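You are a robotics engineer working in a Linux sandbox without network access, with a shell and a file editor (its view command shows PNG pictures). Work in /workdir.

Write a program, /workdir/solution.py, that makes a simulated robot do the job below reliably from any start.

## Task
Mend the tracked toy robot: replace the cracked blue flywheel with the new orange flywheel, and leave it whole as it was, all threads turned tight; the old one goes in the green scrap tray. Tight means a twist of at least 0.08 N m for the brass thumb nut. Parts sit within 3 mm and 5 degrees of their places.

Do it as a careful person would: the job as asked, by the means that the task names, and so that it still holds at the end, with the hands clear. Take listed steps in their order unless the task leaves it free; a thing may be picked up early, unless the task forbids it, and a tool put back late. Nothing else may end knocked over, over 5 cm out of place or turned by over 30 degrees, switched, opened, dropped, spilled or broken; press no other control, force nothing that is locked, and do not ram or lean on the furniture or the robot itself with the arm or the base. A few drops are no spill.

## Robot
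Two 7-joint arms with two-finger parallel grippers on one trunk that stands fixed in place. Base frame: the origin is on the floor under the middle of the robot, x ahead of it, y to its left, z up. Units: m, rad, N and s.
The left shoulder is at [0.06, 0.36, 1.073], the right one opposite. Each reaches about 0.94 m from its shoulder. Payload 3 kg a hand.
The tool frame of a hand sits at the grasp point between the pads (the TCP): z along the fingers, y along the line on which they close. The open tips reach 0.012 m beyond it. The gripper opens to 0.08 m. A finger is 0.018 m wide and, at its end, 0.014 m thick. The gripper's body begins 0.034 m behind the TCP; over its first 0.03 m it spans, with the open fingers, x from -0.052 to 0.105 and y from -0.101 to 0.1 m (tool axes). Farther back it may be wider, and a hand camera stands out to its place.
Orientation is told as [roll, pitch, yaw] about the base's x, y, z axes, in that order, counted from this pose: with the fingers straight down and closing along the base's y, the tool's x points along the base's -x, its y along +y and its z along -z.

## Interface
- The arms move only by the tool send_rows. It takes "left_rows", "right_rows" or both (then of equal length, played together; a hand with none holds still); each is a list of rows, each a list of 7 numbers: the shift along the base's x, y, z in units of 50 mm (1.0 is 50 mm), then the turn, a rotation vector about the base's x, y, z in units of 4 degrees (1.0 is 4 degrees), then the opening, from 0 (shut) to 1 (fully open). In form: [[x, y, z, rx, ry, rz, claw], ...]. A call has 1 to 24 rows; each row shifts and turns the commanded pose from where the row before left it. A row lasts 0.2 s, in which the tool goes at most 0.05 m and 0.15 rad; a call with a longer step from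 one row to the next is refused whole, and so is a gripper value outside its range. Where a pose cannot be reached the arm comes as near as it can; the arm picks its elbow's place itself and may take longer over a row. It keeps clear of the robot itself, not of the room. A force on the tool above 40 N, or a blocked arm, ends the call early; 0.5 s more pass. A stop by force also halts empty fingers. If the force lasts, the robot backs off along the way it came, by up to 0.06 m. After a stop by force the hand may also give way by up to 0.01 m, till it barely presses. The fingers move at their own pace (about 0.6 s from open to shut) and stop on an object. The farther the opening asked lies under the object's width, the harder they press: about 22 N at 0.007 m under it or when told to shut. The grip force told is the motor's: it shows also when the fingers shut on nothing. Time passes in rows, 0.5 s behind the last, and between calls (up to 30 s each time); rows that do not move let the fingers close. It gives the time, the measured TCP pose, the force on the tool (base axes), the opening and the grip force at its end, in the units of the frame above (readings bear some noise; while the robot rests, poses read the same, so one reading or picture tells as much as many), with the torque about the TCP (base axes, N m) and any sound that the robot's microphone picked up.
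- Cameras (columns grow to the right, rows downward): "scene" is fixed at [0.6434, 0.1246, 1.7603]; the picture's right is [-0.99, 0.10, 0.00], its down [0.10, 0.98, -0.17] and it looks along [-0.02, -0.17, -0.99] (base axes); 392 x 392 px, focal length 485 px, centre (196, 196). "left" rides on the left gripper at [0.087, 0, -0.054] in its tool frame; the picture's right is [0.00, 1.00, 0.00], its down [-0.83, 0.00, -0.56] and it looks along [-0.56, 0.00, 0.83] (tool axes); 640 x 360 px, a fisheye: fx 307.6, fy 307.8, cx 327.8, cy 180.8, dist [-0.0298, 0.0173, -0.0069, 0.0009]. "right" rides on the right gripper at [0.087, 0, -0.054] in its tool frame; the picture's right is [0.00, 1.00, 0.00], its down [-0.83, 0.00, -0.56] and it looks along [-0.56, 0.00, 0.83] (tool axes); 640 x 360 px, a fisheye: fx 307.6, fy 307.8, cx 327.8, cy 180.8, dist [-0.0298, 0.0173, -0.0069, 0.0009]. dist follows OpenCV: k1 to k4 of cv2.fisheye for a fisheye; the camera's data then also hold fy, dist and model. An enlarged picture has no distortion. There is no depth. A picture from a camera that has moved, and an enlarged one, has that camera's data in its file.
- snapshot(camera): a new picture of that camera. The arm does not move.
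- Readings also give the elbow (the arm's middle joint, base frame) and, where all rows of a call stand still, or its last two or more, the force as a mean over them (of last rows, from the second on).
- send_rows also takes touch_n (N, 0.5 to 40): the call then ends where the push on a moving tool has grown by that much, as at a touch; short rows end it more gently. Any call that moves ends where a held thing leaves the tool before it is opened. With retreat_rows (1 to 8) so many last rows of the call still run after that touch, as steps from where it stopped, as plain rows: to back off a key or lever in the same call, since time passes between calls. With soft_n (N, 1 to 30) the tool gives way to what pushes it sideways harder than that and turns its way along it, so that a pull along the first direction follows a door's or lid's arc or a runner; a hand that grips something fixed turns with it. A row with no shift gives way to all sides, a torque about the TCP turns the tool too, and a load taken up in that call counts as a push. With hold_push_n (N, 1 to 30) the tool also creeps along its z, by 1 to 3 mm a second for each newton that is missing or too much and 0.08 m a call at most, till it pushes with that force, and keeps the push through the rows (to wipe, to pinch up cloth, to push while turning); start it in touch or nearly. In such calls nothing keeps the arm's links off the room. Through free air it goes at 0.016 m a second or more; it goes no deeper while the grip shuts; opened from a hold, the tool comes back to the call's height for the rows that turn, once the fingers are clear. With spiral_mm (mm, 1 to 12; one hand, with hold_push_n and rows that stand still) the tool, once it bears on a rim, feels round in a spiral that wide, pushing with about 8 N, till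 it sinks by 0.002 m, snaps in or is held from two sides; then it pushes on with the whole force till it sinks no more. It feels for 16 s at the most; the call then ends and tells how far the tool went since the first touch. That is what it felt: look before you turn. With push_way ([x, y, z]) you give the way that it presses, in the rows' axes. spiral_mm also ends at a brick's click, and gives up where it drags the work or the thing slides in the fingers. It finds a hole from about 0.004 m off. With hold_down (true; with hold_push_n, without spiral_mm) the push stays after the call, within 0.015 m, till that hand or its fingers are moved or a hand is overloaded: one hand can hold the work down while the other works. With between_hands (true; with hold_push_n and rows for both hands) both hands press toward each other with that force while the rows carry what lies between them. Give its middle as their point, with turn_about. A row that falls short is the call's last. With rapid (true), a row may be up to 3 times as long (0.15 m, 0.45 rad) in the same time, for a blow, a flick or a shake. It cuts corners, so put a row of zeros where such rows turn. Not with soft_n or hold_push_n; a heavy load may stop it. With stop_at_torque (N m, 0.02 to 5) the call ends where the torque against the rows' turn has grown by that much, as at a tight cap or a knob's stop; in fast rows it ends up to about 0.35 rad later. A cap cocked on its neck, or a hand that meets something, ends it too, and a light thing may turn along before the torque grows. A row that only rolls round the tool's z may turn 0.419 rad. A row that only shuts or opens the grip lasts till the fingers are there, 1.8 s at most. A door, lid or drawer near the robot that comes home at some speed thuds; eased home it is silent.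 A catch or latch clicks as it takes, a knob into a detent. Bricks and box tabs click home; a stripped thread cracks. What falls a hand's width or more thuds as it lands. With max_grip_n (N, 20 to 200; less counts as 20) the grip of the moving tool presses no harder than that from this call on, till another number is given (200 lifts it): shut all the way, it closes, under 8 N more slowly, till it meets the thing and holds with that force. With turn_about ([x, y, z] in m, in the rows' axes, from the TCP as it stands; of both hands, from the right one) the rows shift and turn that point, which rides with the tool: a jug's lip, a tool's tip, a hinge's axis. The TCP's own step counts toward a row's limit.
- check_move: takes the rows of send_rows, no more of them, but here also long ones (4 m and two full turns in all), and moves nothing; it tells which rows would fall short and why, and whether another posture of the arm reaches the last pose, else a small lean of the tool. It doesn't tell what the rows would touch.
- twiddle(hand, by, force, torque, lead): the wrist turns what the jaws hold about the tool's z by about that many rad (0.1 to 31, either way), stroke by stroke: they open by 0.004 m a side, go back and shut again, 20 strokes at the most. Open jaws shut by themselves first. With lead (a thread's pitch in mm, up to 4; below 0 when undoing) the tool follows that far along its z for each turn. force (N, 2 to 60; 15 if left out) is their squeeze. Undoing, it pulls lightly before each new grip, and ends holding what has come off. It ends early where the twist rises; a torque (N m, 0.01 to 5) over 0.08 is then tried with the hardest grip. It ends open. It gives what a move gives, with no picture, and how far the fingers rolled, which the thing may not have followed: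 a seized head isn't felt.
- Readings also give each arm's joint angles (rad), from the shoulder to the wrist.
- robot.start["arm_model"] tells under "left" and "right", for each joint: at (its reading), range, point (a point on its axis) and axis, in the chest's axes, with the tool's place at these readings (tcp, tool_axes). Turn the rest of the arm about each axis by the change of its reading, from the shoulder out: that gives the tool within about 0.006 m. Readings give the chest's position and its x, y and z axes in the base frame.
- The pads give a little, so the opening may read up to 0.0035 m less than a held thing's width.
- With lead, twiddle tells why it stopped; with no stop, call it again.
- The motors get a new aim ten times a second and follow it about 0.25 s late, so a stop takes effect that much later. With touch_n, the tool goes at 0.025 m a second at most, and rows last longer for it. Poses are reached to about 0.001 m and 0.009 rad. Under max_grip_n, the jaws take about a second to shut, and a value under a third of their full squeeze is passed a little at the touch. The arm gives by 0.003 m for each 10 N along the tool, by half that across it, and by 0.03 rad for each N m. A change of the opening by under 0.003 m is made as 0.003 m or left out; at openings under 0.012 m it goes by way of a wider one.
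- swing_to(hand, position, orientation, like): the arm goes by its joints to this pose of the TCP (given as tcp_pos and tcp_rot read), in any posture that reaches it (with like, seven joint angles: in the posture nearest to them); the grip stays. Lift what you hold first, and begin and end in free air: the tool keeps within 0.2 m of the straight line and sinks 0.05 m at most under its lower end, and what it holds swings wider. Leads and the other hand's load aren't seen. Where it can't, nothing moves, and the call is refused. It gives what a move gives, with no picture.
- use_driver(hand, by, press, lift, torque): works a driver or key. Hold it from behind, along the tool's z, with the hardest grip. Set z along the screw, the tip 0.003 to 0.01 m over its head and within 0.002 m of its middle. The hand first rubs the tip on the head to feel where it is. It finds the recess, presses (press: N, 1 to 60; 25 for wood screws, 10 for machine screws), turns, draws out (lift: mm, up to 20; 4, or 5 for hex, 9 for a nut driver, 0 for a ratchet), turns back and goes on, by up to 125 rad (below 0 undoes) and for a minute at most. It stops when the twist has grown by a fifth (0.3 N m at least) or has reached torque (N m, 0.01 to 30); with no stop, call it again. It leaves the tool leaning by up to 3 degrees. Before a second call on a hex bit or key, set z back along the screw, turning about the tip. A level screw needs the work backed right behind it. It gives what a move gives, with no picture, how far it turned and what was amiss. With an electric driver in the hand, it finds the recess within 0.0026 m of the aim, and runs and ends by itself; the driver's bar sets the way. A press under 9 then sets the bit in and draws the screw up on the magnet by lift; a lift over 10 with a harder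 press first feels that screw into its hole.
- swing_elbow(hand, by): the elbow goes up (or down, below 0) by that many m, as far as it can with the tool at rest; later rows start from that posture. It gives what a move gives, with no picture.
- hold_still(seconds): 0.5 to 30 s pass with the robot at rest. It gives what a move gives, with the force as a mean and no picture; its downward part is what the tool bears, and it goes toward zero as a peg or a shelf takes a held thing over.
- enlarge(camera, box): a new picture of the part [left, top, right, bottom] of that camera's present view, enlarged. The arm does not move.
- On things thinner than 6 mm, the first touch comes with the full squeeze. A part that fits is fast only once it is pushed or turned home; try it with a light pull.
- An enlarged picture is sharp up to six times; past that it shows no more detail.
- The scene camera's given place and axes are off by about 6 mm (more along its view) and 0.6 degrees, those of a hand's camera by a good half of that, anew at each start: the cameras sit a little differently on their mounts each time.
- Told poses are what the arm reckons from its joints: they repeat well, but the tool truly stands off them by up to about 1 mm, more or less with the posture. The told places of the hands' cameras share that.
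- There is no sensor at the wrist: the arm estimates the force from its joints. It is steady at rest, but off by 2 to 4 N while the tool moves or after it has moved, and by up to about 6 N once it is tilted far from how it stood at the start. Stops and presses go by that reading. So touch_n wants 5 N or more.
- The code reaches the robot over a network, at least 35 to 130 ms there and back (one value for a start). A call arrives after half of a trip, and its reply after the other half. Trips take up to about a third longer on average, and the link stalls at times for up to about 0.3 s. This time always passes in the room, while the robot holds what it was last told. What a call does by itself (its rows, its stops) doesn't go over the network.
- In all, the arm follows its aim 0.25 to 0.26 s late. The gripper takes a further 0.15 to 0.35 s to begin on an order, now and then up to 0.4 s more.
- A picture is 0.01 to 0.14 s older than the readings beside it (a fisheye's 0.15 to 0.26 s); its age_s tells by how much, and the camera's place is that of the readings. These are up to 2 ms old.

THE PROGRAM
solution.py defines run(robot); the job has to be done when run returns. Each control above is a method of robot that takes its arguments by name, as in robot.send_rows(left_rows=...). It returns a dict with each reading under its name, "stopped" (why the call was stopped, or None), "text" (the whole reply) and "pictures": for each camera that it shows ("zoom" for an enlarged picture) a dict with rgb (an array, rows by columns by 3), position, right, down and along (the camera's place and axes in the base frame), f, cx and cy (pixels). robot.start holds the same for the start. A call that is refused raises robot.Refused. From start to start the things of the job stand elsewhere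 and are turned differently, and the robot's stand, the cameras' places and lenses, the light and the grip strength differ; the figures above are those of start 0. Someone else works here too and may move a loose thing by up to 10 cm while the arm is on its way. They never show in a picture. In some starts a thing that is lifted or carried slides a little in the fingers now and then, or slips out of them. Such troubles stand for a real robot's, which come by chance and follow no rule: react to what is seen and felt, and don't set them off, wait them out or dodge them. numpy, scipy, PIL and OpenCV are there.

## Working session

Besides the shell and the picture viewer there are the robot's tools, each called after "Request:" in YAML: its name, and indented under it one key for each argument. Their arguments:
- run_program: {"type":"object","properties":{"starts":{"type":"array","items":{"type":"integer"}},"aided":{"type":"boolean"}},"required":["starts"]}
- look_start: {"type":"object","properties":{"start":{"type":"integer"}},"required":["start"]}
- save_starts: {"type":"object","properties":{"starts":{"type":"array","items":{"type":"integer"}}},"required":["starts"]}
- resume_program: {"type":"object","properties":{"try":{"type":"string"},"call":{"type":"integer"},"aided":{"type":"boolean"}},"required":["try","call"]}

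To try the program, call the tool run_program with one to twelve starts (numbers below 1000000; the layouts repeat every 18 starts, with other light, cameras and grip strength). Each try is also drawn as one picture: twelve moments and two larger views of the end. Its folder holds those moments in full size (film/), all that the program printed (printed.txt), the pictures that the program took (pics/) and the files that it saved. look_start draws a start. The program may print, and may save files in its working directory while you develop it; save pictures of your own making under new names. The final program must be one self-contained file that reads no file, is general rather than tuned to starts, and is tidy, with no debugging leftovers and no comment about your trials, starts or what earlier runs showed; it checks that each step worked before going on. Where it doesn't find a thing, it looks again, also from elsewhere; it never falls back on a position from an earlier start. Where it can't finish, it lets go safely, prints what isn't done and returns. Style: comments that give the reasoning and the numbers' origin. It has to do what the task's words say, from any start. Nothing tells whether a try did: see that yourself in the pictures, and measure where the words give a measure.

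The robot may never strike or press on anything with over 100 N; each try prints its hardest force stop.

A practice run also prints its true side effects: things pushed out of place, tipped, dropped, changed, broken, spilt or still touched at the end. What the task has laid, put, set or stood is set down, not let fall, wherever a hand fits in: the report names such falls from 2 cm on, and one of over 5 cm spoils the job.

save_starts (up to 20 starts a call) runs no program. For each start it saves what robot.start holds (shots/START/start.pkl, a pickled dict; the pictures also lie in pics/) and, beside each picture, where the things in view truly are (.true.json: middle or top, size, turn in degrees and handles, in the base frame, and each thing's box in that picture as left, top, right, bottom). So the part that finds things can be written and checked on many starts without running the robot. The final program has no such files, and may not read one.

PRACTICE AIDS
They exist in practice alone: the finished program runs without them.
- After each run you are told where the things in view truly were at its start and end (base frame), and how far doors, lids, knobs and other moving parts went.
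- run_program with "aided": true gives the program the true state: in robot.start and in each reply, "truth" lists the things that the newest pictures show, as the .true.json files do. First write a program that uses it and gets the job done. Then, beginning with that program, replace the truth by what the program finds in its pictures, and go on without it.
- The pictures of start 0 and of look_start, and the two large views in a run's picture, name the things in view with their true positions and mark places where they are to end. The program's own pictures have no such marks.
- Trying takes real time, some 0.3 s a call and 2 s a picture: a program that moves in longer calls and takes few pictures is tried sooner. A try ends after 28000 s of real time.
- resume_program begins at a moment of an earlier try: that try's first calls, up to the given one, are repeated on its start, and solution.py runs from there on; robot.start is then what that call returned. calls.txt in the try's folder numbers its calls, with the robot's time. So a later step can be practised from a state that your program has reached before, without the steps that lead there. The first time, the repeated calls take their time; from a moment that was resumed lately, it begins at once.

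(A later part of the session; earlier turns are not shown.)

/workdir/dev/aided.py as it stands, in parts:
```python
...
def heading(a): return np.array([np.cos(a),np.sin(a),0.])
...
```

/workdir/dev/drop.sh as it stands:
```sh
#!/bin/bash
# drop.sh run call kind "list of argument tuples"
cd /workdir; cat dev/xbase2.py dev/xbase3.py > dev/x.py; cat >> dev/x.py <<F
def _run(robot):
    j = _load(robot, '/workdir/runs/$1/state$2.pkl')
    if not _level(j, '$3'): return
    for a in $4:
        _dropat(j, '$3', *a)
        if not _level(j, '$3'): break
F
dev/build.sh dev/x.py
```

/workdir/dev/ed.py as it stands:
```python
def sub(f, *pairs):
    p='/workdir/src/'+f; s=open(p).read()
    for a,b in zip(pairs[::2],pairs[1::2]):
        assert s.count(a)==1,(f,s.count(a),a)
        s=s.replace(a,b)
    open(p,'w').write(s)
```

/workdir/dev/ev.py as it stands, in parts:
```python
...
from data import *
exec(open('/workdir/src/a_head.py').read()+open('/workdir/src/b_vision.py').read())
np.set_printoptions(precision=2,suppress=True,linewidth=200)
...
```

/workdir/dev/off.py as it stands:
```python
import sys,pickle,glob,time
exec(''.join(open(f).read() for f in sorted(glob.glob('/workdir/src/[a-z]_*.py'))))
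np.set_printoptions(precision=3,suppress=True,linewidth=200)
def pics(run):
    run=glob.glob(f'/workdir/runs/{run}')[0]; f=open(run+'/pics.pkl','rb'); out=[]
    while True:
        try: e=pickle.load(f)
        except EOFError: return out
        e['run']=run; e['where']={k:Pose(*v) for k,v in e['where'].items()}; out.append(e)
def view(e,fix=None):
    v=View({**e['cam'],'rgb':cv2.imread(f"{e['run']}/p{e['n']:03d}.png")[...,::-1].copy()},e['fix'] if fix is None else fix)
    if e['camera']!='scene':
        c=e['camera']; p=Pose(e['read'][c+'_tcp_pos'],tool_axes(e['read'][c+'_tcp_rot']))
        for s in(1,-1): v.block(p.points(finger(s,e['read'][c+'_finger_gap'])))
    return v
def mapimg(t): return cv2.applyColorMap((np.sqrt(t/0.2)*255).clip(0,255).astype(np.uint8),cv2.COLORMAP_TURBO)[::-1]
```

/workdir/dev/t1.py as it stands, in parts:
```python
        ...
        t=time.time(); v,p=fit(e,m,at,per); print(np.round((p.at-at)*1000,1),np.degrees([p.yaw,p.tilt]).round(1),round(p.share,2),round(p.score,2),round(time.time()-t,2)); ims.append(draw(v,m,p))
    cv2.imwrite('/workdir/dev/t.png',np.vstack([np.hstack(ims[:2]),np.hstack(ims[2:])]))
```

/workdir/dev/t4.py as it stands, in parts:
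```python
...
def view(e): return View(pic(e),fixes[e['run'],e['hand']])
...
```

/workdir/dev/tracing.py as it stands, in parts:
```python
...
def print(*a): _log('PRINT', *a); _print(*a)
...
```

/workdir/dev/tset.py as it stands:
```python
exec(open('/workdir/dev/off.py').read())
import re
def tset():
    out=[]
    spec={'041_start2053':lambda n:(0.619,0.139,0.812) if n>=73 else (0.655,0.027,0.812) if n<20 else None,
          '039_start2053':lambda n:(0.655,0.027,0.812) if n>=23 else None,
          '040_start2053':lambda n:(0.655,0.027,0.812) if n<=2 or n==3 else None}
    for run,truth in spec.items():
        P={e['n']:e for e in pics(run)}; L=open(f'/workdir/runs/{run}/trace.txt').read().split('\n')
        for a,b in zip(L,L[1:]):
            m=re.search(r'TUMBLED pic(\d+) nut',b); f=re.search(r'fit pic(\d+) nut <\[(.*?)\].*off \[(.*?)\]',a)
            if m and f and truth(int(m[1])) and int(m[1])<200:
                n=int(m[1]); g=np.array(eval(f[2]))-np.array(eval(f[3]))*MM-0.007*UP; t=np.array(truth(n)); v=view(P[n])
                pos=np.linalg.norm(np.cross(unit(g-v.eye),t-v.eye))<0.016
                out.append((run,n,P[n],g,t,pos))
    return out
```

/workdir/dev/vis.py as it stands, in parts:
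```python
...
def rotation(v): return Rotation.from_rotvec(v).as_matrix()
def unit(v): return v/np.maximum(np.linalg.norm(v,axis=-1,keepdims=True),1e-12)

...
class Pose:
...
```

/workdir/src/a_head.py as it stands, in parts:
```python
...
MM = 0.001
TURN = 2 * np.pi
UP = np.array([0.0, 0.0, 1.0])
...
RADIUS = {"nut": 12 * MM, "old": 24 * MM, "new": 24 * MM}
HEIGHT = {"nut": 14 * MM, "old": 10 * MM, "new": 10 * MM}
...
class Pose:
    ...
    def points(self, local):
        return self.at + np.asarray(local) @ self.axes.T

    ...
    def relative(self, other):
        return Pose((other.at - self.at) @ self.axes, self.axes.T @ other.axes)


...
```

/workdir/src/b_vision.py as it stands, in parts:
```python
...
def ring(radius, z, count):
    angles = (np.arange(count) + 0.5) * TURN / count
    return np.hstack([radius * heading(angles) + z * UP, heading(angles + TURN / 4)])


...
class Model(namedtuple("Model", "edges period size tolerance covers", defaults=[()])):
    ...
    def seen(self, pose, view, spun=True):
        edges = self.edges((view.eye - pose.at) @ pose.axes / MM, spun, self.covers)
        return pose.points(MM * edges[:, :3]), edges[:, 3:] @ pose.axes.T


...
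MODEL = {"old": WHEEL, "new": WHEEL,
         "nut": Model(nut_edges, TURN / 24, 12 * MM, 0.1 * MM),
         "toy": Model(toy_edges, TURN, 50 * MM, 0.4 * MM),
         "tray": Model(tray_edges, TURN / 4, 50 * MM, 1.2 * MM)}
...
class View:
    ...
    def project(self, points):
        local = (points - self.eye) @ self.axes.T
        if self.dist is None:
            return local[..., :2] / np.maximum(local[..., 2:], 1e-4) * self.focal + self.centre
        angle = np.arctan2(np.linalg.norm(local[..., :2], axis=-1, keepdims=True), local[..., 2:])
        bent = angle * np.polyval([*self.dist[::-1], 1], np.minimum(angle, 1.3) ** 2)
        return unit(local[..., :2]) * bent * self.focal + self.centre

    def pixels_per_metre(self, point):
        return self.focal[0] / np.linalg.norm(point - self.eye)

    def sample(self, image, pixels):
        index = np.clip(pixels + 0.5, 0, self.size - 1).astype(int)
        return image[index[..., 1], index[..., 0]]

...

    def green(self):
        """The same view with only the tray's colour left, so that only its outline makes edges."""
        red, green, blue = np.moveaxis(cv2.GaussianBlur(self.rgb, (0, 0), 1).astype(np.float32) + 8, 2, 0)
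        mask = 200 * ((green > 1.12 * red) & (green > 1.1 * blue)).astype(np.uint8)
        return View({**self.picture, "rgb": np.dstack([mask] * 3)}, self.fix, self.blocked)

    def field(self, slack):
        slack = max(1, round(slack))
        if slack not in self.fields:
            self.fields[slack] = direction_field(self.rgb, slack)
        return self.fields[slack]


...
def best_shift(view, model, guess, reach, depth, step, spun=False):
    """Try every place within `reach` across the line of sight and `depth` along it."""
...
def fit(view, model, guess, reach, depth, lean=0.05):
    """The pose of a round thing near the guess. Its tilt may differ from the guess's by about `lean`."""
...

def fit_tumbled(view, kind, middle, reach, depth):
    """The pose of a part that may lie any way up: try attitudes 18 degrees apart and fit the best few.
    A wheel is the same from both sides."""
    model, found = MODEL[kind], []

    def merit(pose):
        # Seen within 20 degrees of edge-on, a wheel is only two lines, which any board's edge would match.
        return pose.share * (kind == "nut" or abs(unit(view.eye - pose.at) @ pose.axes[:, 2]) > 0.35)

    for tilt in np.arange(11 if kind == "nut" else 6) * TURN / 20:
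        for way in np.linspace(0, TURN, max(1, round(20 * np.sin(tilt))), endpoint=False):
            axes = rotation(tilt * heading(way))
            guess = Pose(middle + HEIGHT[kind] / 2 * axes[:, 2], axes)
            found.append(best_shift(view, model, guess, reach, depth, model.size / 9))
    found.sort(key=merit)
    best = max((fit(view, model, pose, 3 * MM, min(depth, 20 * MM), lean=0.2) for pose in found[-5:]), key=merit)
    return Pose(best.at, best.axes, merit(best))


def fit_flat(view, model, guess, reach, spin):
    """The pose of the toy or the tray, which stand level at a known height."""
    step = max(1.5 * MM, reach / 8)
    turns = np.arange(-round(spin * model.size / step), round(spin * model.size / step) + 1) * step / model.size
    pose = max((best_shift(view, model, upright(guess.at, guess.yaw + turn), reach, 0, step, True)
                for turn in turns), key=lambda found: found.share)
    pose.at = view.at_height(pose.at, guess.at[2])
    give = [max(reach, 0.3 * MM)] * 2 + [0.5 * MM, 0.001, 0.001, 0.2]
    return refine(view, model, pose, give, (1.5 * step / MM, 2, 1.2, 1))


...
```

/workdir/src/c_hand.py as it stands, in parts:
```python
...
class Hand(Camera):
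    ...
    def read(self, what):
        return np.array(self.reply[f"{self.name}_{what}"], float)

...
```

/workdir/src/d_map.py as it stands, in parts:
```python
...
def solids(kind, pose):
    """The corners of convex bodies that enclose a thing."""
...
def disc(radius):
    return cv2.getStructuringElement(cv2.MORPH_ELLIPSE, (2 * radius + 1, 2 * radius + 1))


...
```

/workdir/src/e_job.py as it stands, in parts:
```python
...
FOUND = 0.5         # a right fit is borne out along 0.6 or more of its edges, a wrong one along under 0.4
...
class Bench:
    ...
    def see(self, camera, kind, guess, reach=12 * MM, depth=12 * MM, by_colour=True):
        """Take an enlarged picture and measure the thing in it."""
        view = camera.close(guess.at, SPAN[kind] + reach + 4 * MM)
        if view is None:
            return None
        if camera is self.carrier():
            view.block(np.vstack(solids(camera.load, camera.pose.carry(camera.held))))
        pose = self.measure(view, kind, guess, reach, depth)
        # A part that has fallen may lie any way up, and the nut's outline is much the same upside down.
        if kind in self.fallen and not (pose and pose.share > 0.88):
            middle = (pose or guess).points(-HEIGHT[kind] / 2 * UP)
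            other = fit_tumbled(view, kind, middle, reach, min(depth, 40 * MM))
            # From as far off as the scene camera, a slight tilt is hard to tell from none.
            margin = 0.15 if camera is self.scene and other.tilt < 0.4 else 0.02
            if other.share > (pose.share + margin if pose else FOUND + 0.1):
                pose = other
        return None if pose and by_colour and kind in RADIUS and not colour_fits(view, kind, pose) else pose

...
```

```bash
cd /workdir; python3 - <<'E'
s=open('src/b_vision.py').read(); a=s.index('def fit_tumbled('); b=s.index('def fit_flat(')
s=s[:a]+'''def attitudes(kind, middle, count):
    """A part's poses about its middle, spaced `count` to a turn. A wheel is the same from both sides."""
    for tilt in np.arange(count // (2 if kind == "nut" else 4) + 1) * TURN / count:
        for way in np.linspace(0, TURN, max(1, round(count * np.sin(tilt))), endpoint=False):
            axes = rotation(tilt * heading(way))
            yield Pose(middle + HEIGHT[kind] / 2 * axes[:, 2], axes)


def fit_brass(view, middle, reach):
    """The poses in which the nut would best fill the brass-coloured patch near `middle`. From the side,
    its teeth make so many edges that a search by edges alone goes astray."""
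    scale, brass = view.pixels_per_metre(middle), view.brass()
    pixels = np.argwhere(brass)[:, ::-1]
    patches = view.sample(label(brass)[0], pixels)
    near = np.linalg.norm(pixels - view.project(middle), axis=1) < (reach + RADIUS["nut"]) * scale
    if not near.any():
        return []
    ways = heading(np.arange(32) * TURN / 32)[:, :2].T
    extents = (pixels[patches == np.bincount(patches[near]).argmax()] @ ways).max(0)
    corners, found = np.vstack(solids("nut", Pose([0, 0, 0]))), {}
    for start in attitudes("nut", middle, 8):
        def changed(by):
            return Pose(start.at + by[:3], start.axes @ rotation([*by[3:], 0]))

        result = least_squares(lambda by: ((view.project(changed(by).points(corners)) @ ways).max(0) - extents) / scale,
                               np.zeros(5), method="lm", max_nfev=120)
        pose = changed(result.x)
        if result.fun.std() < 0.8 * MM and all(pose.relative(other).tilt > 0.1 for other in found):
            found[pose] = result.cost
    return sorted(found, key=found.get)[:5]


def fit_tumbled(view, kind, middle, reach, depth):
    """The pose of a part that may lie any way up: try attitudes 18 degrees apart and fit the best few."""
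    def merit(pose):
        """Some attitude or other matches stray edges too easily, so more is asked for."""
        if kind != "nut":
            # Within 20 degrees of edge-on, a wheel is only two lines, like the edge of any board.
            return pose.share * (abs(unit(view.eye - pose.at) @ pose.axes[:, 2]) > 0.35)
        inside, outside = (view.sample(brass, view.project(pose.points(-5 * MM * UP) + circle[:, :3] @ view.axes)).mean()
                           for circle in (ring(5 * MM, 0, 24), ring(17 * MM, 0, 24)))
        return pose.share * (inside - outside > 0.6)

    model, brass = MODEL[kind], view.brass()
    guesses = sorted((best_shift(view, model, guess, reach, depth, model.size / 9)
                      for guess in attitudes(kind, middle, 20)), key=merit)[-5:]
    poses = [fit(view, model, guess, 3 * MM, min(depth, 20 * MM), lean=0.2) for guess in guesses]
    if kind == "nut":
        poses += [fit(view, model, guess, 1 * MM, 0, lean=0.1) for guess in fit_brass(view, middle, reach)]
    best = max(poses, key=merit)
    return Pose(best.at, best.axes, merit(best))


'''+s[b:]
open('src/b_vision.py','w').write(s)
exec(open('dev/ed.py').read())
sub('b_vision.py', """    def field(self, slack):""", '''    def brass(self):
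        """A mask of the brass colour, closed over the stripes that glare leaves on the nut's teeth."""
        _, green, blue = np.moveaxis(cv2.GaussianBlur(self.rgb, (0, 0), 1).astype(np.float32) + 8, 2, 0)
        warmth = green / blue
        mask = (warmth > 1.4 * max(np.median(warmth), 1.15)).astype(np.uint8)
        return cv2.morphologyEx(mask, cv2.MORPH_CLOSE, disc(self.size[0] // 60))

    def field(self, slack):''')
E
cat > dev/t8.py <<'E'
exec(open('/workdir/dev/tset.py').read())
S=tset(); part=int(sys.argv[1])
for i,(run,n,e,g,t,pos) in enumerate(S):
    if i%2!=part: continue
    v=view(e); t0=time.time(); far=np.linalg.norm(g-t)>0.012
    p=fit_tumbled(v,'nut',g,12*MM,40*MM if far else 25*MM); m=p.points(-0.007*UP)
    print('POS' if pos else 'neg',run[:3],n,e['camera'][0],f'share {p.share:.2f} tilt {np.degrees(p.tilt):.0f} az {np.degrees(np.arctan2(p.axes[1,2],p.axes[0,2])):.0f}',np.round((m-t)*1000) if pos else np.round(m,3),f'{time.time()-t0:.1f}s',flush=True)
E
cat > dev/t8.sh <<'E'
cd /workdir; (OMP_NUM_THREADS=1 python3 dev/t8.py 0 > /tmp/a0.txt & OMP_NUM_THREADS=1 python3 dev/t8.py 1 > /tmp/a1.txt; wait); cat /tmp/a0.txt /tmp/a1.txt | grep POS | sort -k2,2 -k3,3n | cut -c5-; cat /tmp/a0.txt /tmp/a1.txt | grep neg | sort -k6,6nr | head -5
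E
bash dev/t8.sh
```

```text
039 24 s share 0.68 tilt 88 az -21 [  2.   2. -19.] 1.1s
039 27 l share 0.28 tilt 162 az -93 [ 18.  22. -28.] 2.7s
039 28 l share 0.56 tilt 90 az 158 [ 5. -1.  1.] 2.7s
039 33 l share 0.67 tilt 90 az -22 [ 0. -0.  1.] 2.0s
039 38 l share 0.37 tilt 56 az 68 [ 34.  21. -45.] 2.8s
039 39 l share 0.36 tilt 72 az -110 [ 26. -21. -44.] 2.4s
039 44 l share 0.28 tilt 146 az -119 [ 13.  16. -19.] 2.3s
039 45 l share 0.57 tilt 90 az 158 [ 5. -1.  1.] 2.3s
039 50 l share 0.36 tilt 54 az 68 [ 17.  19. -33.] 2.1s
039 51 l share 0.31 tilt 123 az -174 [ 8. -2. -3.] 2.8s
039 56 l share 0.48 tilt 91 az -22 [ 1.  2. -2.] 2.0s
039 61 l share 0.33 tilt 123 az -112 [ 28.  15. -38.] 2.9s
039 62 l share 0.37 tilt 91 az -20 [ 1.  0. -1.] 2.3s
039 67 l share 0.27 tilt 161 az -90 [ 17.  22. -28.] 2.7s
039 68 l share 0.38 tilt 91 az 161 [ 8. -2. -3.] 2.6s
040 1 l share 0.43 tilt 54 az 69 [  4.  11. -17.] 2.6s
040 2 l share 0.28 tilt 127 az -112 [ 21.  -7. -28.] 2.6s
040 3 l share 0.44 tilt 88 az -20 [-0.  0. -2.] 2.7s
041 1 l share 0.50 tilt 53 az 69 [  4.  11. -18.] 2.2s
041 2 l share 0.28 tilt 124 az -175 [ 7. -0. -1.] 2.2s
041 10 s share 0.65 tilt 88 az -23 [  2.   1. -24.] 0.8s
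041 13 l share 0.55 tilt 91 az -22 [ 0. -0. -1.] 1.7s
041 14 l share 0.24 tilt 110 az -147 [ 41. -10. -48.] 2.5s
041 74 s share 0.56 tilt 92 az 78 [  2.   7. -36.] 1.0s
041 80 l share 0.49 tilt 91 az 79 [-4.  2. -5.] 2.2s
041 82 l share 0.48 tilt 91 az 79 [-4.  2. -6.] 2.2s
041 86 l share 0.50 tilt 99 az 78 [-1. -2. -2.] 2.1s
041 90 l share 0.74 tilt 90 az 79 [-1. -1.  2.] 2.4s
041 92 l share 0.72 tilt 90 az 79 [-1. -1.  2.] 2.3s
041 95 l share 0.78 tilt 90 az 79 [0. 0. 2.] 1.8s
041 100 l share 0.78 tilt 90 az 79 [-0.  0.  2.] 2.3s
041 106 l share 0.54 tilt 91 az 79 [ 2.  1. -5.] 2.2s
041 110 r share 0.51 tilt 89 az 81 [ 2.  7. -8.] 2.3s
041 120 r share 0.70 tilt 91 az 80 [-0.  3. -4.] 2.1s
041 122 r share 0.62 tilt 91 az 80 [-1.  3. -5.] 2.1s
041 138 s share 0.54 tilt 91 az 80 [  1.   8. -37.] 1.1s
041 144 l share 0.66 tilt 90 az 79 [-1. -0.  2.] 2.0s
041 147 l share 0.66 tilt 90 az 79 [-0. -0.  2.] 2.1s
041 150 l share 0.77 tilt 90 az 79 [-1. -0.  2.] 2.2s
041 154 l share 0.76 tilt 90 az 79 [-1. -0.  2.] 2.3s
041 159 l share 0.77 tilt 90 az 79 [0. 0. 2.] 2.1s
041 164 l share 0.79 tilt 90 az 79 [-0.  0.  2.] 2.2s
041 169 l share 0.52 tilt 91 az 80 [ 2.  1. -5.] 2.1s
041 174 r share 0.52 tilt 89 az 79 [  3.   9. -11.] 2.2s
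041 184 r share 0.71 tilt 90 az 79 [ 1.  1. -2.] 2.2s
041 186 r share 0.79 tilt 90 az 79 [ 1.  1. -2.] 2.2s
041 192 s share 0.54 tilt 91 az 79 [  1.   8. -37.] 1.0s
041 198 l share 0.48 tilt 91 az 80 [-4.  2. -7.] 2.1s
neg 039 23 s share 0.60 tilt 88 az -22 [0.658 0.03  0.78 ] 1.0s
neg 041 165 l share 0.60 tilt 41 az -10 [0.82  0.083 0.847] 2.2s
neg 041 102 l share 0.58 tilt 41 az -10 [0.82  0.087 0.848] 2.3s
neg 041 145 l share 0.53 tilt 90 az -125 [0.415 0.303 0.812] 2.1s
neg 041 81 l share 0.53 tilt 90 az -125 [0.415 0.301 0.813] 2.3s
```

```bash
cd /workdir; python3 - <<'E'
exec(open('dev/ed.py').read())
sub('b_vision.py', '''        """A mask of the brass colour, closed over the stripes that glare leaves on the nut's teeth."""
        _, green, blue = np.moveaxis(cv2.GaussianBlur(self.rgb, (0, 0), 1).astype(np.float32) + 8, 2, 0)
        warmth = green / blue
        mask = (warmth > 1.4 * max(np.median(warmth), 1.15)).astype(np.uint8)
''', '''        """A mask of the brass colour, closed over the stripes that glare leaves on the nut's teeth.
        In warm and cold light alike, green^2 / (red * blue) is about 2.5 on brass and 1 on wood and orange."""
        red, green, blue = self.channels()
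        mask = ((green ** 2 > 1.45 * red * blue) & (red > 0.95 * green)).astype(np.uint8)
''', """        red, green, blue = np.moveaxis(cv2.GaussianBlur(self.rgb, (0, 0), 1).astype(np.float32) + 8, 2, 0)
""", """        red, green, blue = self.channels()
""", """    def green(self):""", '''    def channels(self):
        """Red, green and blue, smoothed and lifted by 8 levels so that grain does not sway their ratios."""
        return np.moveaxis(cv2.GaussianBlur(self.rgb, (0, 0), 1).astype(np.float32) + 8, 2, 0)

    def green(self):''',
"""    corners, found = np.vstack(solids("nut", Pose([0, 0, 0]))), {}
""", """    corners = MM * np.vstack([ring(*size, 24)[:, :3] for size in ((11.2, 0), (11.8, -0.6), (11.8, -8.4), (6.5, -14))])
    found = {}
""", "        return pose.share * (inside - outside > 0.6)", "        return pose.share * (inside > 0.6 and outside < 0.1)",
"fit(view, model, guess, 1 * MM, 0, lean=0.1)", "fit(view, model, guess, 1 * MM, depth / 2, lean=0.1)")
E
bash dev/t8.sh
```

```text
039 24 s share 0.68 tilt 88 az -21 [  2.   2. -19.] 1.0s
039 27 l share 0.28 tilt 162 az -93 [ 18.  22. -28.] 2.5s
039 28 l share 0.56 tilt 90 az 158 [ 5. -1.  1.] 2.6s
039 33 l share 0.65 tilt 90 az -22 [ 0. -0.  1.] 2.1s
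039 38 l share 0.37 tilt 56 az 68 [ 34.  21. -45.] 2.6s
039 39 l share 0.31 tilt 82 az -15 [ 2. -0. -1.] 2.8s
039 44 l share 0.28 tilt 146 az -119 [ 13.  16. -19.] 2.5s
039 45 l share 0.57 tilt 90 az 158 [ 5. -1.  1.] 2.6s
039 50 l share 0.36 tilt 54 az 68 [ 17.  19. -33.] 2.5s
039 51 l share 0.50 tilt 91 az 159 [ 6. -1. -0.] 2.4s
039 56 l share 0.68 tilt 90 az -22 [ 0. -0.  1.] 2.0s
039 61 l share 0.23 tilt 161 az -81 [ 17.   9. -15.] 2.3s
039 62 l share 0.43 tilt 83 az -20 [1. 1. 1.] 2.0s
039 67 l share 0.27 tilt 161 az -90 [ 17.  22. -28.] 2.3s
039 68 l share 0.38 tilt 91 az 161 [ 8. -2. -3.] 2.1s
040 1 l share 0.43 tilt 54 az 69 [  4.  11. -17.] 2.4s
040 2 l share 0.28 tilt 127 az -112 [ 21.  -7. -28.] 2.1s
040 3 l share 0.83 tilt 90 az -22 [1. 1. 0.] 2.4s
041 1 l share 0.50 tilt 53 az 69 [  4.  11. -18.] 2.4s
041 2 l share 0.31 tilt 123 az -175 [ 7. -0. -0.] 2.5s
041 10 s share 0.58 tilt 89 az -22 [  2.   1. -30.] 0.7s
041 13 l share 0.42 tilt 55 az 66 [  5.   6. -14.] 1.8s
041 14 l share 0.24 tilt 110 az -147 [ 41. -10. -48.] 2.6s
041 74 s share 0.58 tilt 91 az 78 [  1.   5. -25.] 0.9s
041 80 l share 0.62 tilt 90 az 79 [-1. -0.  2.] 1.9s
041 82 l share 0.65 tilt 90 az 79 [-0. -0.  2.] 2.0s
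041 86 l share 0.50 tilt 93 az 79 [  1.  -4. -17.] 2.0s
041 90 l share 0.76 tilt 90 az 79 [-1. -1.  3.] 2.2s
041 92 l share 0.72 tilt 90 az 79 [-1. -1.  2.] 2.1s
041 95 l share 0.43 tilt 93 az 81 [-3. -1. -6.] 1.8s
041 100 l share 0.78 tilt 90 az 79 [-0.  0.  2.] 1.7s
041 106 l share 0.72 tilt 90 az 79 [-1. -0.  3.] 2.2s
041 110 r share 0.77 tilt 89 az 79 [-2.  0.  1.] 2.0s
041 120 r share 0.54 tilt 91 az 79 [ -5.  13. -14.] 2.0s
041 122 r share 0.54 tilt 91 az 79 [ -6.  13. -14.] 1.7s
041 138 s share 0.60 tilt 91 az 78 [  1.   5. -28.] 0.9s
041 144 l share 0.69 tilt 90 az 79 [-0. -0.  2.] 2.0s
041 147 l share 0.65 tilt 90 az 79 [-0. -0.  2.] 2.0s
041 150 l share 0.47 tilt 93 az 79 [  2.  -4. -17.] 2.0s
041 154 l share 0.76 tilt 90 az 79 [-1. -1.  2.] 1.7s
041 159 l share 0.42 tilt 93 az 81 [-3. -1. -5.] 1.6s
041 164 l share 0.80 tilt 90 az 79 [-0.  0.  2.] 1.8s
041 169 l share 0.70 tilt 90 az 79 [-1. -0.  2.] 2.0s
041 174 r share 0.53 tilt 20 az 133 [-2.  0.  2.] 2.0s
041 184 r share 0.52 tilt 91 az 80 [ -3.   9. -10.] 1.8s
041 186 r share 0.80 tilt 90 az 79 [ 1. -0. -1.] 1.6s
041 192 s share 0.60 tilt 91 az 78 [  1.   5. -26.] 0.7s
041 198 l share 0.65 tilt 90 az 79 [-0. -0.  2.] 1.9s
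neg 039 23 s share 0.45 tilt 70 az -15 [0.671 0.044 0.608] 1.0s
neg 041 172 l share 0.43 tilt 71 az 2 [0.82  0.056 0.869] 1.8s
neg 041 167 l share 0.37 tilt 74 az -51 [0.887 0.055 0.821] 1.9s
neg 041 171 l share 0.36 tilt 163 az 158 [0.875 0.04  0.8  ] 2.1s
neg 041 107 l share 0.33 tilt 53 az -23 [0.87  0.068 0.806] 2.3s
```

```bash
cd /workdir; cat > dev/t9.py <<'E'
exec(open('/workdir/dev/tset.py').read())
S=[s for s in tset() if s[5] and s[0].startswith('041') and s[1]>70]
model=MODEL['nut']; ims=[]
for run,n,e,g,t,pos in S[:12]:
    v=view(e); ax=rotation(TURN/4*heading(np.radians(79+90.)))
    p=fit(v,model,Pose(t+0.007*ax[:,2],ax),3*MM,5*MM,lean=0.1)
    G=fit_brass(v,g,12*MM); q=min(G,key=lambda q:p.relative(q).tilt)
    a=fit(v,model,q,1*MM,0,lean=0.1); b=fit(v,model,a,1*MM,20*MM,lean=0.1)
    print(n,len(G),G.index(q),f'dist {100*(np.linalg.norm(q.at-v.eye)/np.linalg.norm(p.at-v.eye)-1):.1f}% tilt err {np.degrees(p.relative(q).tilt):.1f}  best {p.share:.2f} once {a.share:.2f} twice {b.share:.2f}')
    pts,_=model.seen(p,v); c=v.project(t); w=2.0*v.pixels_per_metre(t)*0.012; k=150/w
    M=np.array([[k,0,-k*(c[0]-w)],[0,k,-k*(c[1]-w)]],float); im=cv2.warpAffine(np.dstack([v.brass()*200]*3),M,(300,300))
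    for u in v.project(pts): cv2.circle(im,tuple(int(round(x)) for x in M@[*u,1]),1,(255,0,0),-1)
    ims.append(im[...,::-1])
cv2.imwrite('dev/t.png',np.vstack([np.hstack(ims[i:i+4]) for i in range(0,12,4)]))
E
python3 dev/t9.py
```

```text
74 2 1 dist 4.5% tilt err 1.5  best 0.69 once 0.55 twice 0.61
80 2 1 dist 2.9% tilt err 1.7  best 0.64 once 0.49 twice 0.49
82 2 1 dist 3.0% tilt err 1.6  best 0.64 once 0.52 twice 0.50
86 1 0 dist 2.2% tilt err 2.6  best 0.75 once 0.37 twice 0.51
90 5 0 dist 2.0% tilt err 0.8  best 0.77 once 0.75 twice 0.75
92 5 0 dist 2.1% tilt err 0.8  best 0.73 once 0.74 twice 0.72
95 2 0 dist 2.1% tilt err 4.8  best 0.79 once 0.46 twice 0.46
100 5 0 dist 1.5% tilt err 0.3  best 0.78 once 0.78 twice 0.79
106 2 1 dist 2.8% tilt err 2.5  best 0.71 once 0.51 twice 0.72
110 5 0 dist 3.9% tilt err 0.7  best 0.76 once 0.45 twice 0.77
120 5 0 dist 3.8% tilt err 1.3  best 0.80 once 0.53 twice 0.77
122 5 0 dist 4.0% tilt err 4.7  best 0.48 once 0.54 twice 0.55
```

View /workdir/dev/t.png

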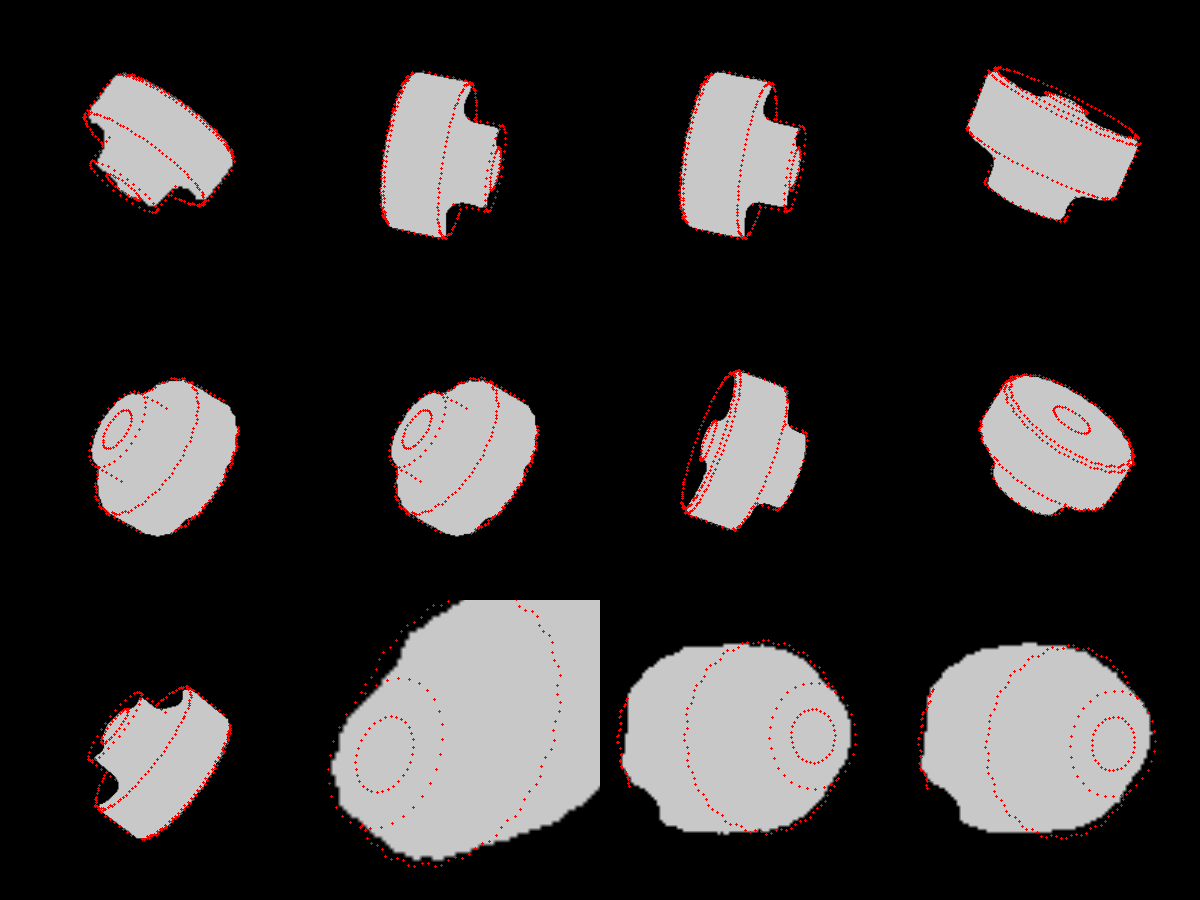

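```bash
cd /workdir; python3 - <<'E'
exec(open('dev/ed.py').read())
sub('b_vision.py', """        mask = ((green ** 2 > 1.45 * red * blue) & (red > 0.95 * green)).astype(np.uint8)
""", """        yellow = green ** 2 / (red * blue)
        mask = ((yellow > 1.2 * np.clip(np.median(yellow), 0.95, 1.3)) & (red > 0.95 * green)).astype(np.uint8)
""", "is about 2.5 on brass and 1 on wood and orange", "is 1.3 to 3 on brass and about 1 on wood")
E
python3 dev/t9.py; cat > dev/t10.py <<'E'
exec(open('/workdir/dev/off.py').read())
ims=[]
for run in sorted(glob.glob('/workdir/runs/03[46]_*'))[:18]:
    P=pics(run.split('/')[-1])
    a=[e for e in P if e['camera']=='scene' and e['how']=='close'][0]
    b=[e for e in P if e['camera']!='scene' and e['how']=='close' and 'nut' in e['where'] and e['where']['nut'].at[2]<0.83]
    for e in [a]+b[:1]:
        v=view(e); im=v.rgb.copy(); m=v.brass(); im[m>0]=(255,0,255); ims.append(cv2.resize(im,(200,200),interpolation=cv2.INTER_AREA)[...,::-1])
while len(ims)%8: ims.append(0*ims[0])
cv2.imwrite('dev/t.png',np.vstack([np.hstack(ims[i:i+8]) for i in range(0,len(ims),8)]))
E
python3 dev/t10.py
```

```text
74 2 1 dist 2.1% tilt err 0.2  best 0.69 once 0.64 twice 0.65
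80 2 1 dist 0.8% tilt err 1.4  best 0.64 once 0.64 twice 0.64
82 2 1 dist 1.0% tilt err 1.1  best 0.64 once 0.67 twice 0.66
86 2 0 dist 0.7% tilt err 0.2  best 0.75 once 0.76 twice 0.76
90 5 0 dist 0.5% tilt err 1.4  best 0.77 once 0.75 twice 0.75
92 5 0 dist 0.4% tilt err 0.9  best 0.73 once 0.72 twice 0.72
95 2 0 dist 0.3% tilt err 0.6  best 0.79 once 0.79 twice 0.78
100 5 0 dist -0.0% tilt err 1.3  best 0.78 once 0.79 twice 0.79
106 2 0 dist 0.4% tilt err 1.0  best 0.71 once 0.72 twice 0.73
110 5 0 dist 0.3% tilt err 2.1  best 0.76 once 0.77 twice 0.77
120 5 0 dist 1.0% tilt err 3.2  best 0.80 once 0.80 twice 0.80
122 5 2 dist 0.6% tilt err 6.5  best 0.48 once 0.43 twice 0.53
```

View /workdir/dev/t.png

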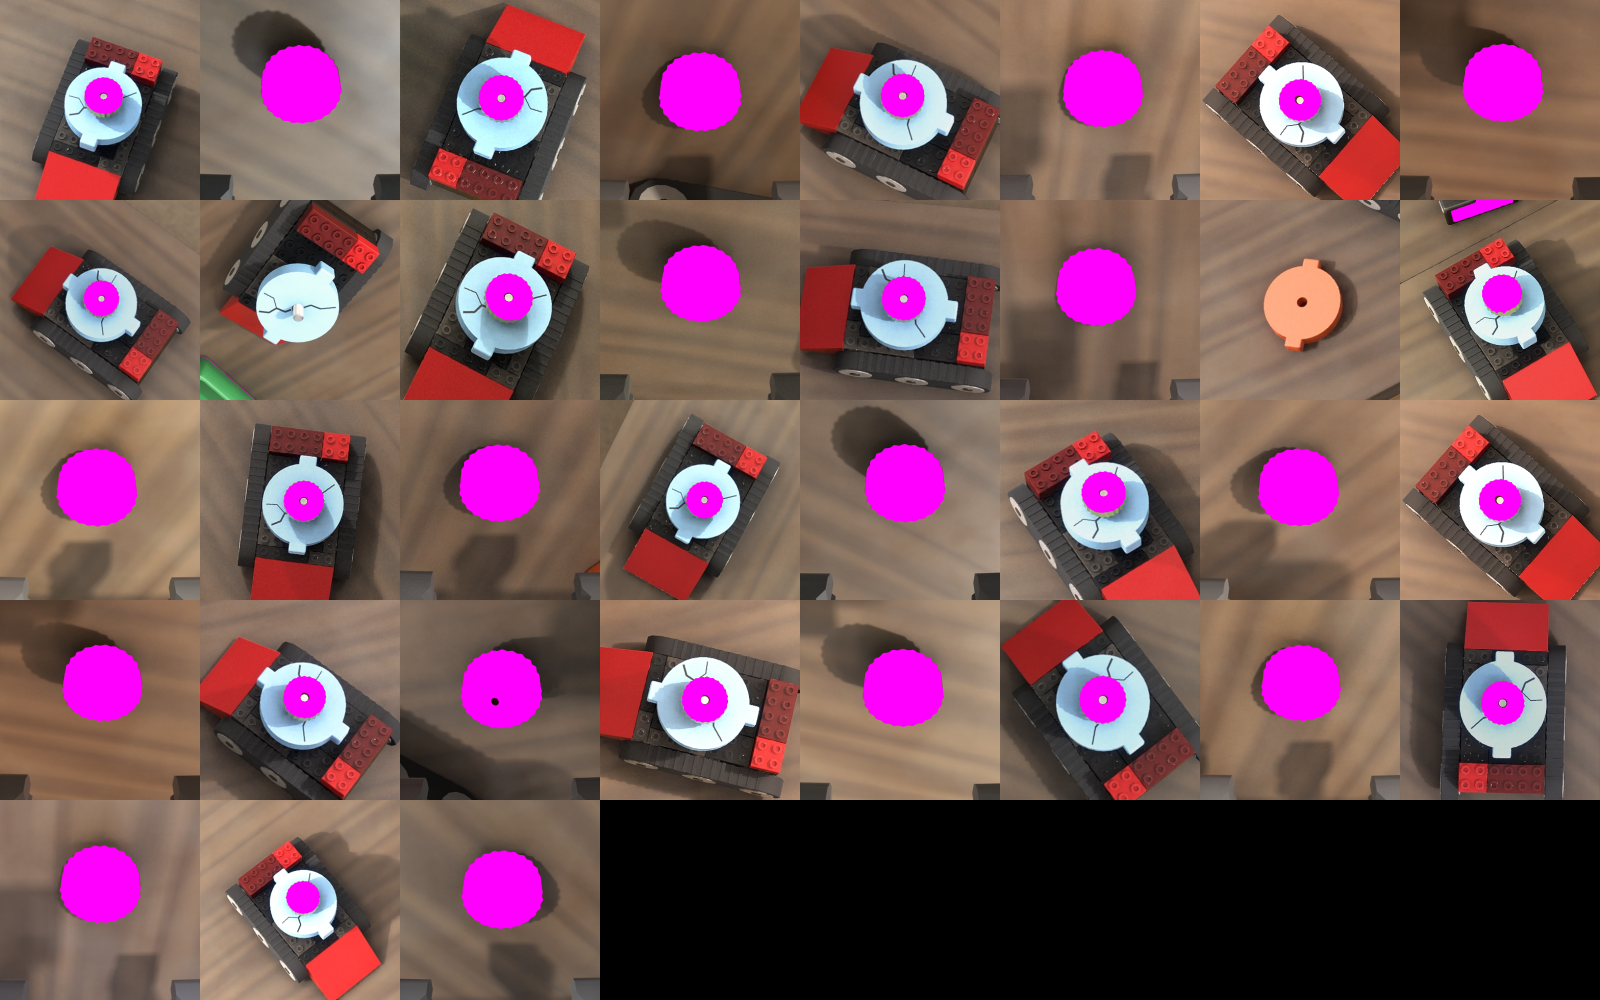

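```bash
cd /workdir; python3 - <<'E'
exec(open('dev/ed.py').read())
sub('b_vision.py', """        poses += [fit(view, model, guess, 1 * MM, depth / 2, lean=0.1) for guess in fit_brass(view, middle, reach)]
""", """        poses += [fit(view, model, guess, 1 * MM, 0, lean=0.1) for guess in fit_brass(view, middle, reach)
                  if np.linalg.norm(guess.at - middle) < reach + 2 * depth]
""")
sub('e_job.py', "else FOUND + 0.1):", "else FOUND + 0.05):")
E
bash dev/t8.sh | awk '{print $1,$2,$3,$4,$5,$6,$7,$9}' | column -c 160; dev/drop.sh 041_start2053 152 nut "[((-30,5),),((-42,10),),((20,22),),((-22,22),),((45,5),),((0,14),),((-14,6),)]"; sed -n '320,327p' runs/041_start2053/calls.txt
```

```text
2019 solution.py
320 532.0 s enlarge
321 532.2 s enlarge
322 533.4 s enlarge
323 534.3 s enlarge
324 534.5 s enlarge
325 534.6 s snapshot
326 539.7 s send_rows
327 539.7 s enlargebash: column: command not found
```

```bash
cat /tmp/a0.txt /tmp/a1.txt | grep POS | sort -k2,2 -k3,3n | awk '{printf "%s/%s %s t%s a%s | ", $2,$3,$6,$8,$10}'; echo; cat /tmp/a0.txt /tmp/a1.txt | grep neg | sort -k6,6nr | head -4
```

```text
039/24 0.70 t89 a-23 | 039/27 0.50 t53 a66 | 039/28 0.56 t90 a158 | 039/33 0.75 t90 a-22 | 039/38 0.37 t56 a68 | 039/39 0.36 t85 a-17 | 039/44 0.42 t53 a65 | 039/45 0.57 t90 a158 | 039/50 0.36 t54 a68 | 039/51 0.50 t91 a159 | 039/56 0.77 t90 a-22 | 039/61 0.33 t54 a68 | 039/62 0.42 t83 a-20 | 039/67 0.45 t54 a69 | 039/68 0.38 t91 a161 | 040/1 0.43 t54 a69 | 040/2 0.28 t127 a-112 | 040/3 0.40 t90 a-19 | 041/1 0.50 t53 a69 | 041/2 0.28 t126 a-110 | 041/10 0.64 t90 a-22 | 041/13 0.52 t90 a-22 | 041/14 0.24 t110 a-147 | 041/74 0.64 t91 a79 | 041/80 0.64 t90 a79 | 041/82 0.67 t90 a79 | 041/86 0.76 t90 a79 | 041/90 0.75 t90 a79 | 041/92 0.72 t90 a79 | 041/95 0.79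 t90 a79 | 041/100 0.79 t90 a79 | 041/106 0.72 t90 a79 | 041/110 0.34 t107 a78 | 041/120 0.80 t90 a79 | 041/122 0.45 t134 a-179 | 041/138 0.66 t91 a79 | 041/144 0.68 t90 a79 | 041/147 0.64 t90 a79 | 041/150 0.77 t90 a79 | 041/154 0.77 t90 a79 | 041/159 0.78 t90 a79 | 041/164 0.80 t90 a79 | 041/169 0.70 t90 a79 | 041/174 0.34 t124 a90 | 041/184 0.77 t90 a79 | 041/186 0.81 t90 a79 | 041/192 0.65 t91 a79 | 041/198 0.64 t90 a79 | 
neg 041 172 l share 0.43 tilt 71 az 2 [0.82  0.056 0.869] 1.8s
neg 041 167 l share 0.37 tilt 74 az -51 [0.887 0.055 0.821] 1.5s
neg 041 177 r share 0.37 tilt 34 az -84 [0.839 0.044 0.818] 2.0s
neg 041 176 r share 0.32 tilt 18 az -148 [0.842 0.043 0.817] 2.0s
```

Request:
resume_program:
  try: "041_start2053"
  call: 325
  aided: true

```text
start 2053: the program ran to its end; ended at 542 s after 2 calls; force stops 0; side effects: none; picture: runs/042_start2053/film.png
truly, at the start (base frame, m): tracked toy robot middle [0.612, 0.015, 0.833], turned -93.0 degrees; orange flywheel middle [0.708, 0.218, 0.805], turned -86.0 degrees; brass thumb nut middle [0.612, 0.019, 0.863], turned -93.0 degrees; cracked blue flywheel middle [0.612, 0.019, 0.851], turned -93.0 degrees; green scrap tray top [0.69, -0.13, 0.804], turned -87.0 degrees; green scrap tray middle [0.69, -0.13, 0.813], turned -87.0 degrees; blue armour brick middle [0.891, 0.375, 0.842], turned 10.0 degrees; white flipper toy robot rear wheels middle [0.894, 0.375, 0.811], turned to -0.0 degrees (shut 0.0, open 360.0); blue score dial middle [0.903, -0.169, 0.817], turned to 0.0 degrees (shut 0.0, open 200.0)
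truly, at the end (base frame, m): tracked toy robot middle [0.613, 0.014, 0.833], turned -82.0 degrees; orange flywheel middle [0.708, 0.218, 0.805], turned -86.0 degrees; brass thumb nut middle [0.845, -0.018, 0.812], turned -77.0 degrees; cracked blue flywheel middle [0.611, 0.019, 0.851], turned -83.0 degrees; green scrap tray top [0.69, -0.13, 0.804], turned -87.0 degrees; green scrap tray middle [0.69, -0.13, 0.813], turned -87.0 degrees; trophy cup middle [0.885, 0.05, 0.853], turned -100.0 degrees; red score dial middle [0.903, -0.077, 0.817], turned to 0.0 degrees (shut 0.0, open 200.0); blue score dial middle [0.903, -0.169, 0.817], turned to 0.0 degrees (shut 0.0, open 200.0)
truly, parts that move: white flipper toy robot rear wheels turns from 0 (shut) to 360 (open) degrees: -0 at the start, -0 to -0 on the way, -0 at the end; blue score dial turns from 0 (shut) to 200 (open) degrees: 0 at the start, 0 to 0 on the way, 0 at the end; red score dial turns from 0 (shut) to 200 (open) degrees: 0 at the start, 0 to 0 on the way, 0 at the end; white flipper toy robot front wheels turns from 0 (shut) to 360 (open) degrees: -0 at the start, -0 to -0 on the way, -0 at the end; grey scoop of the white robot turns from 0 (shut) to 70 (open) degrees: -0 at the start, -0 to -0 on the way, -0 at the end
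   ok ([68.0, 226.0, -55.0], 90)
olution.py", line 1995, in _dropat
    spots = j.spots(kind); h = j.take(kind, spots)
                               ~~~~~~^^^^^^^^^^^^^
  File "solution.py", line 1887, in g
    try: r = f(self, *a, **k)
             ~^^^^^^^^^^^^^^^
  File "solution.py", line 1377, in take
    self.look_closely(kind)
    ~~~~~~~~~~~~~~~~~^^^^^^
  File "solution.py", line 1887, in g
    try: r = f(self, *a, **k)
             ~^^^^^^^^^^^^^^^
  File "solution.py", line 1160, in look_closely
    for _ in self.orbit(hand, kind, False):
             ~~~~~~~~~~^^^^^^^^^^^^^^^^^^^
  File "solution.py", line 1154, in orbit
    self.travel(hand, at, [0, 0, yaw], gap=0.08, or_higher=True)
    ~~~~~~~~~~~^^^^^^^^^^^^^^^^^^^^^^^^^^^^^^^^^^^^^^^^^^^^^^^^^
  File "solution.py", line 1012, in travel
    raise Retry(f"the {hand.name} hand was stopped on its way")
<run_path>.Retry: the left hand was stopped on its way
```

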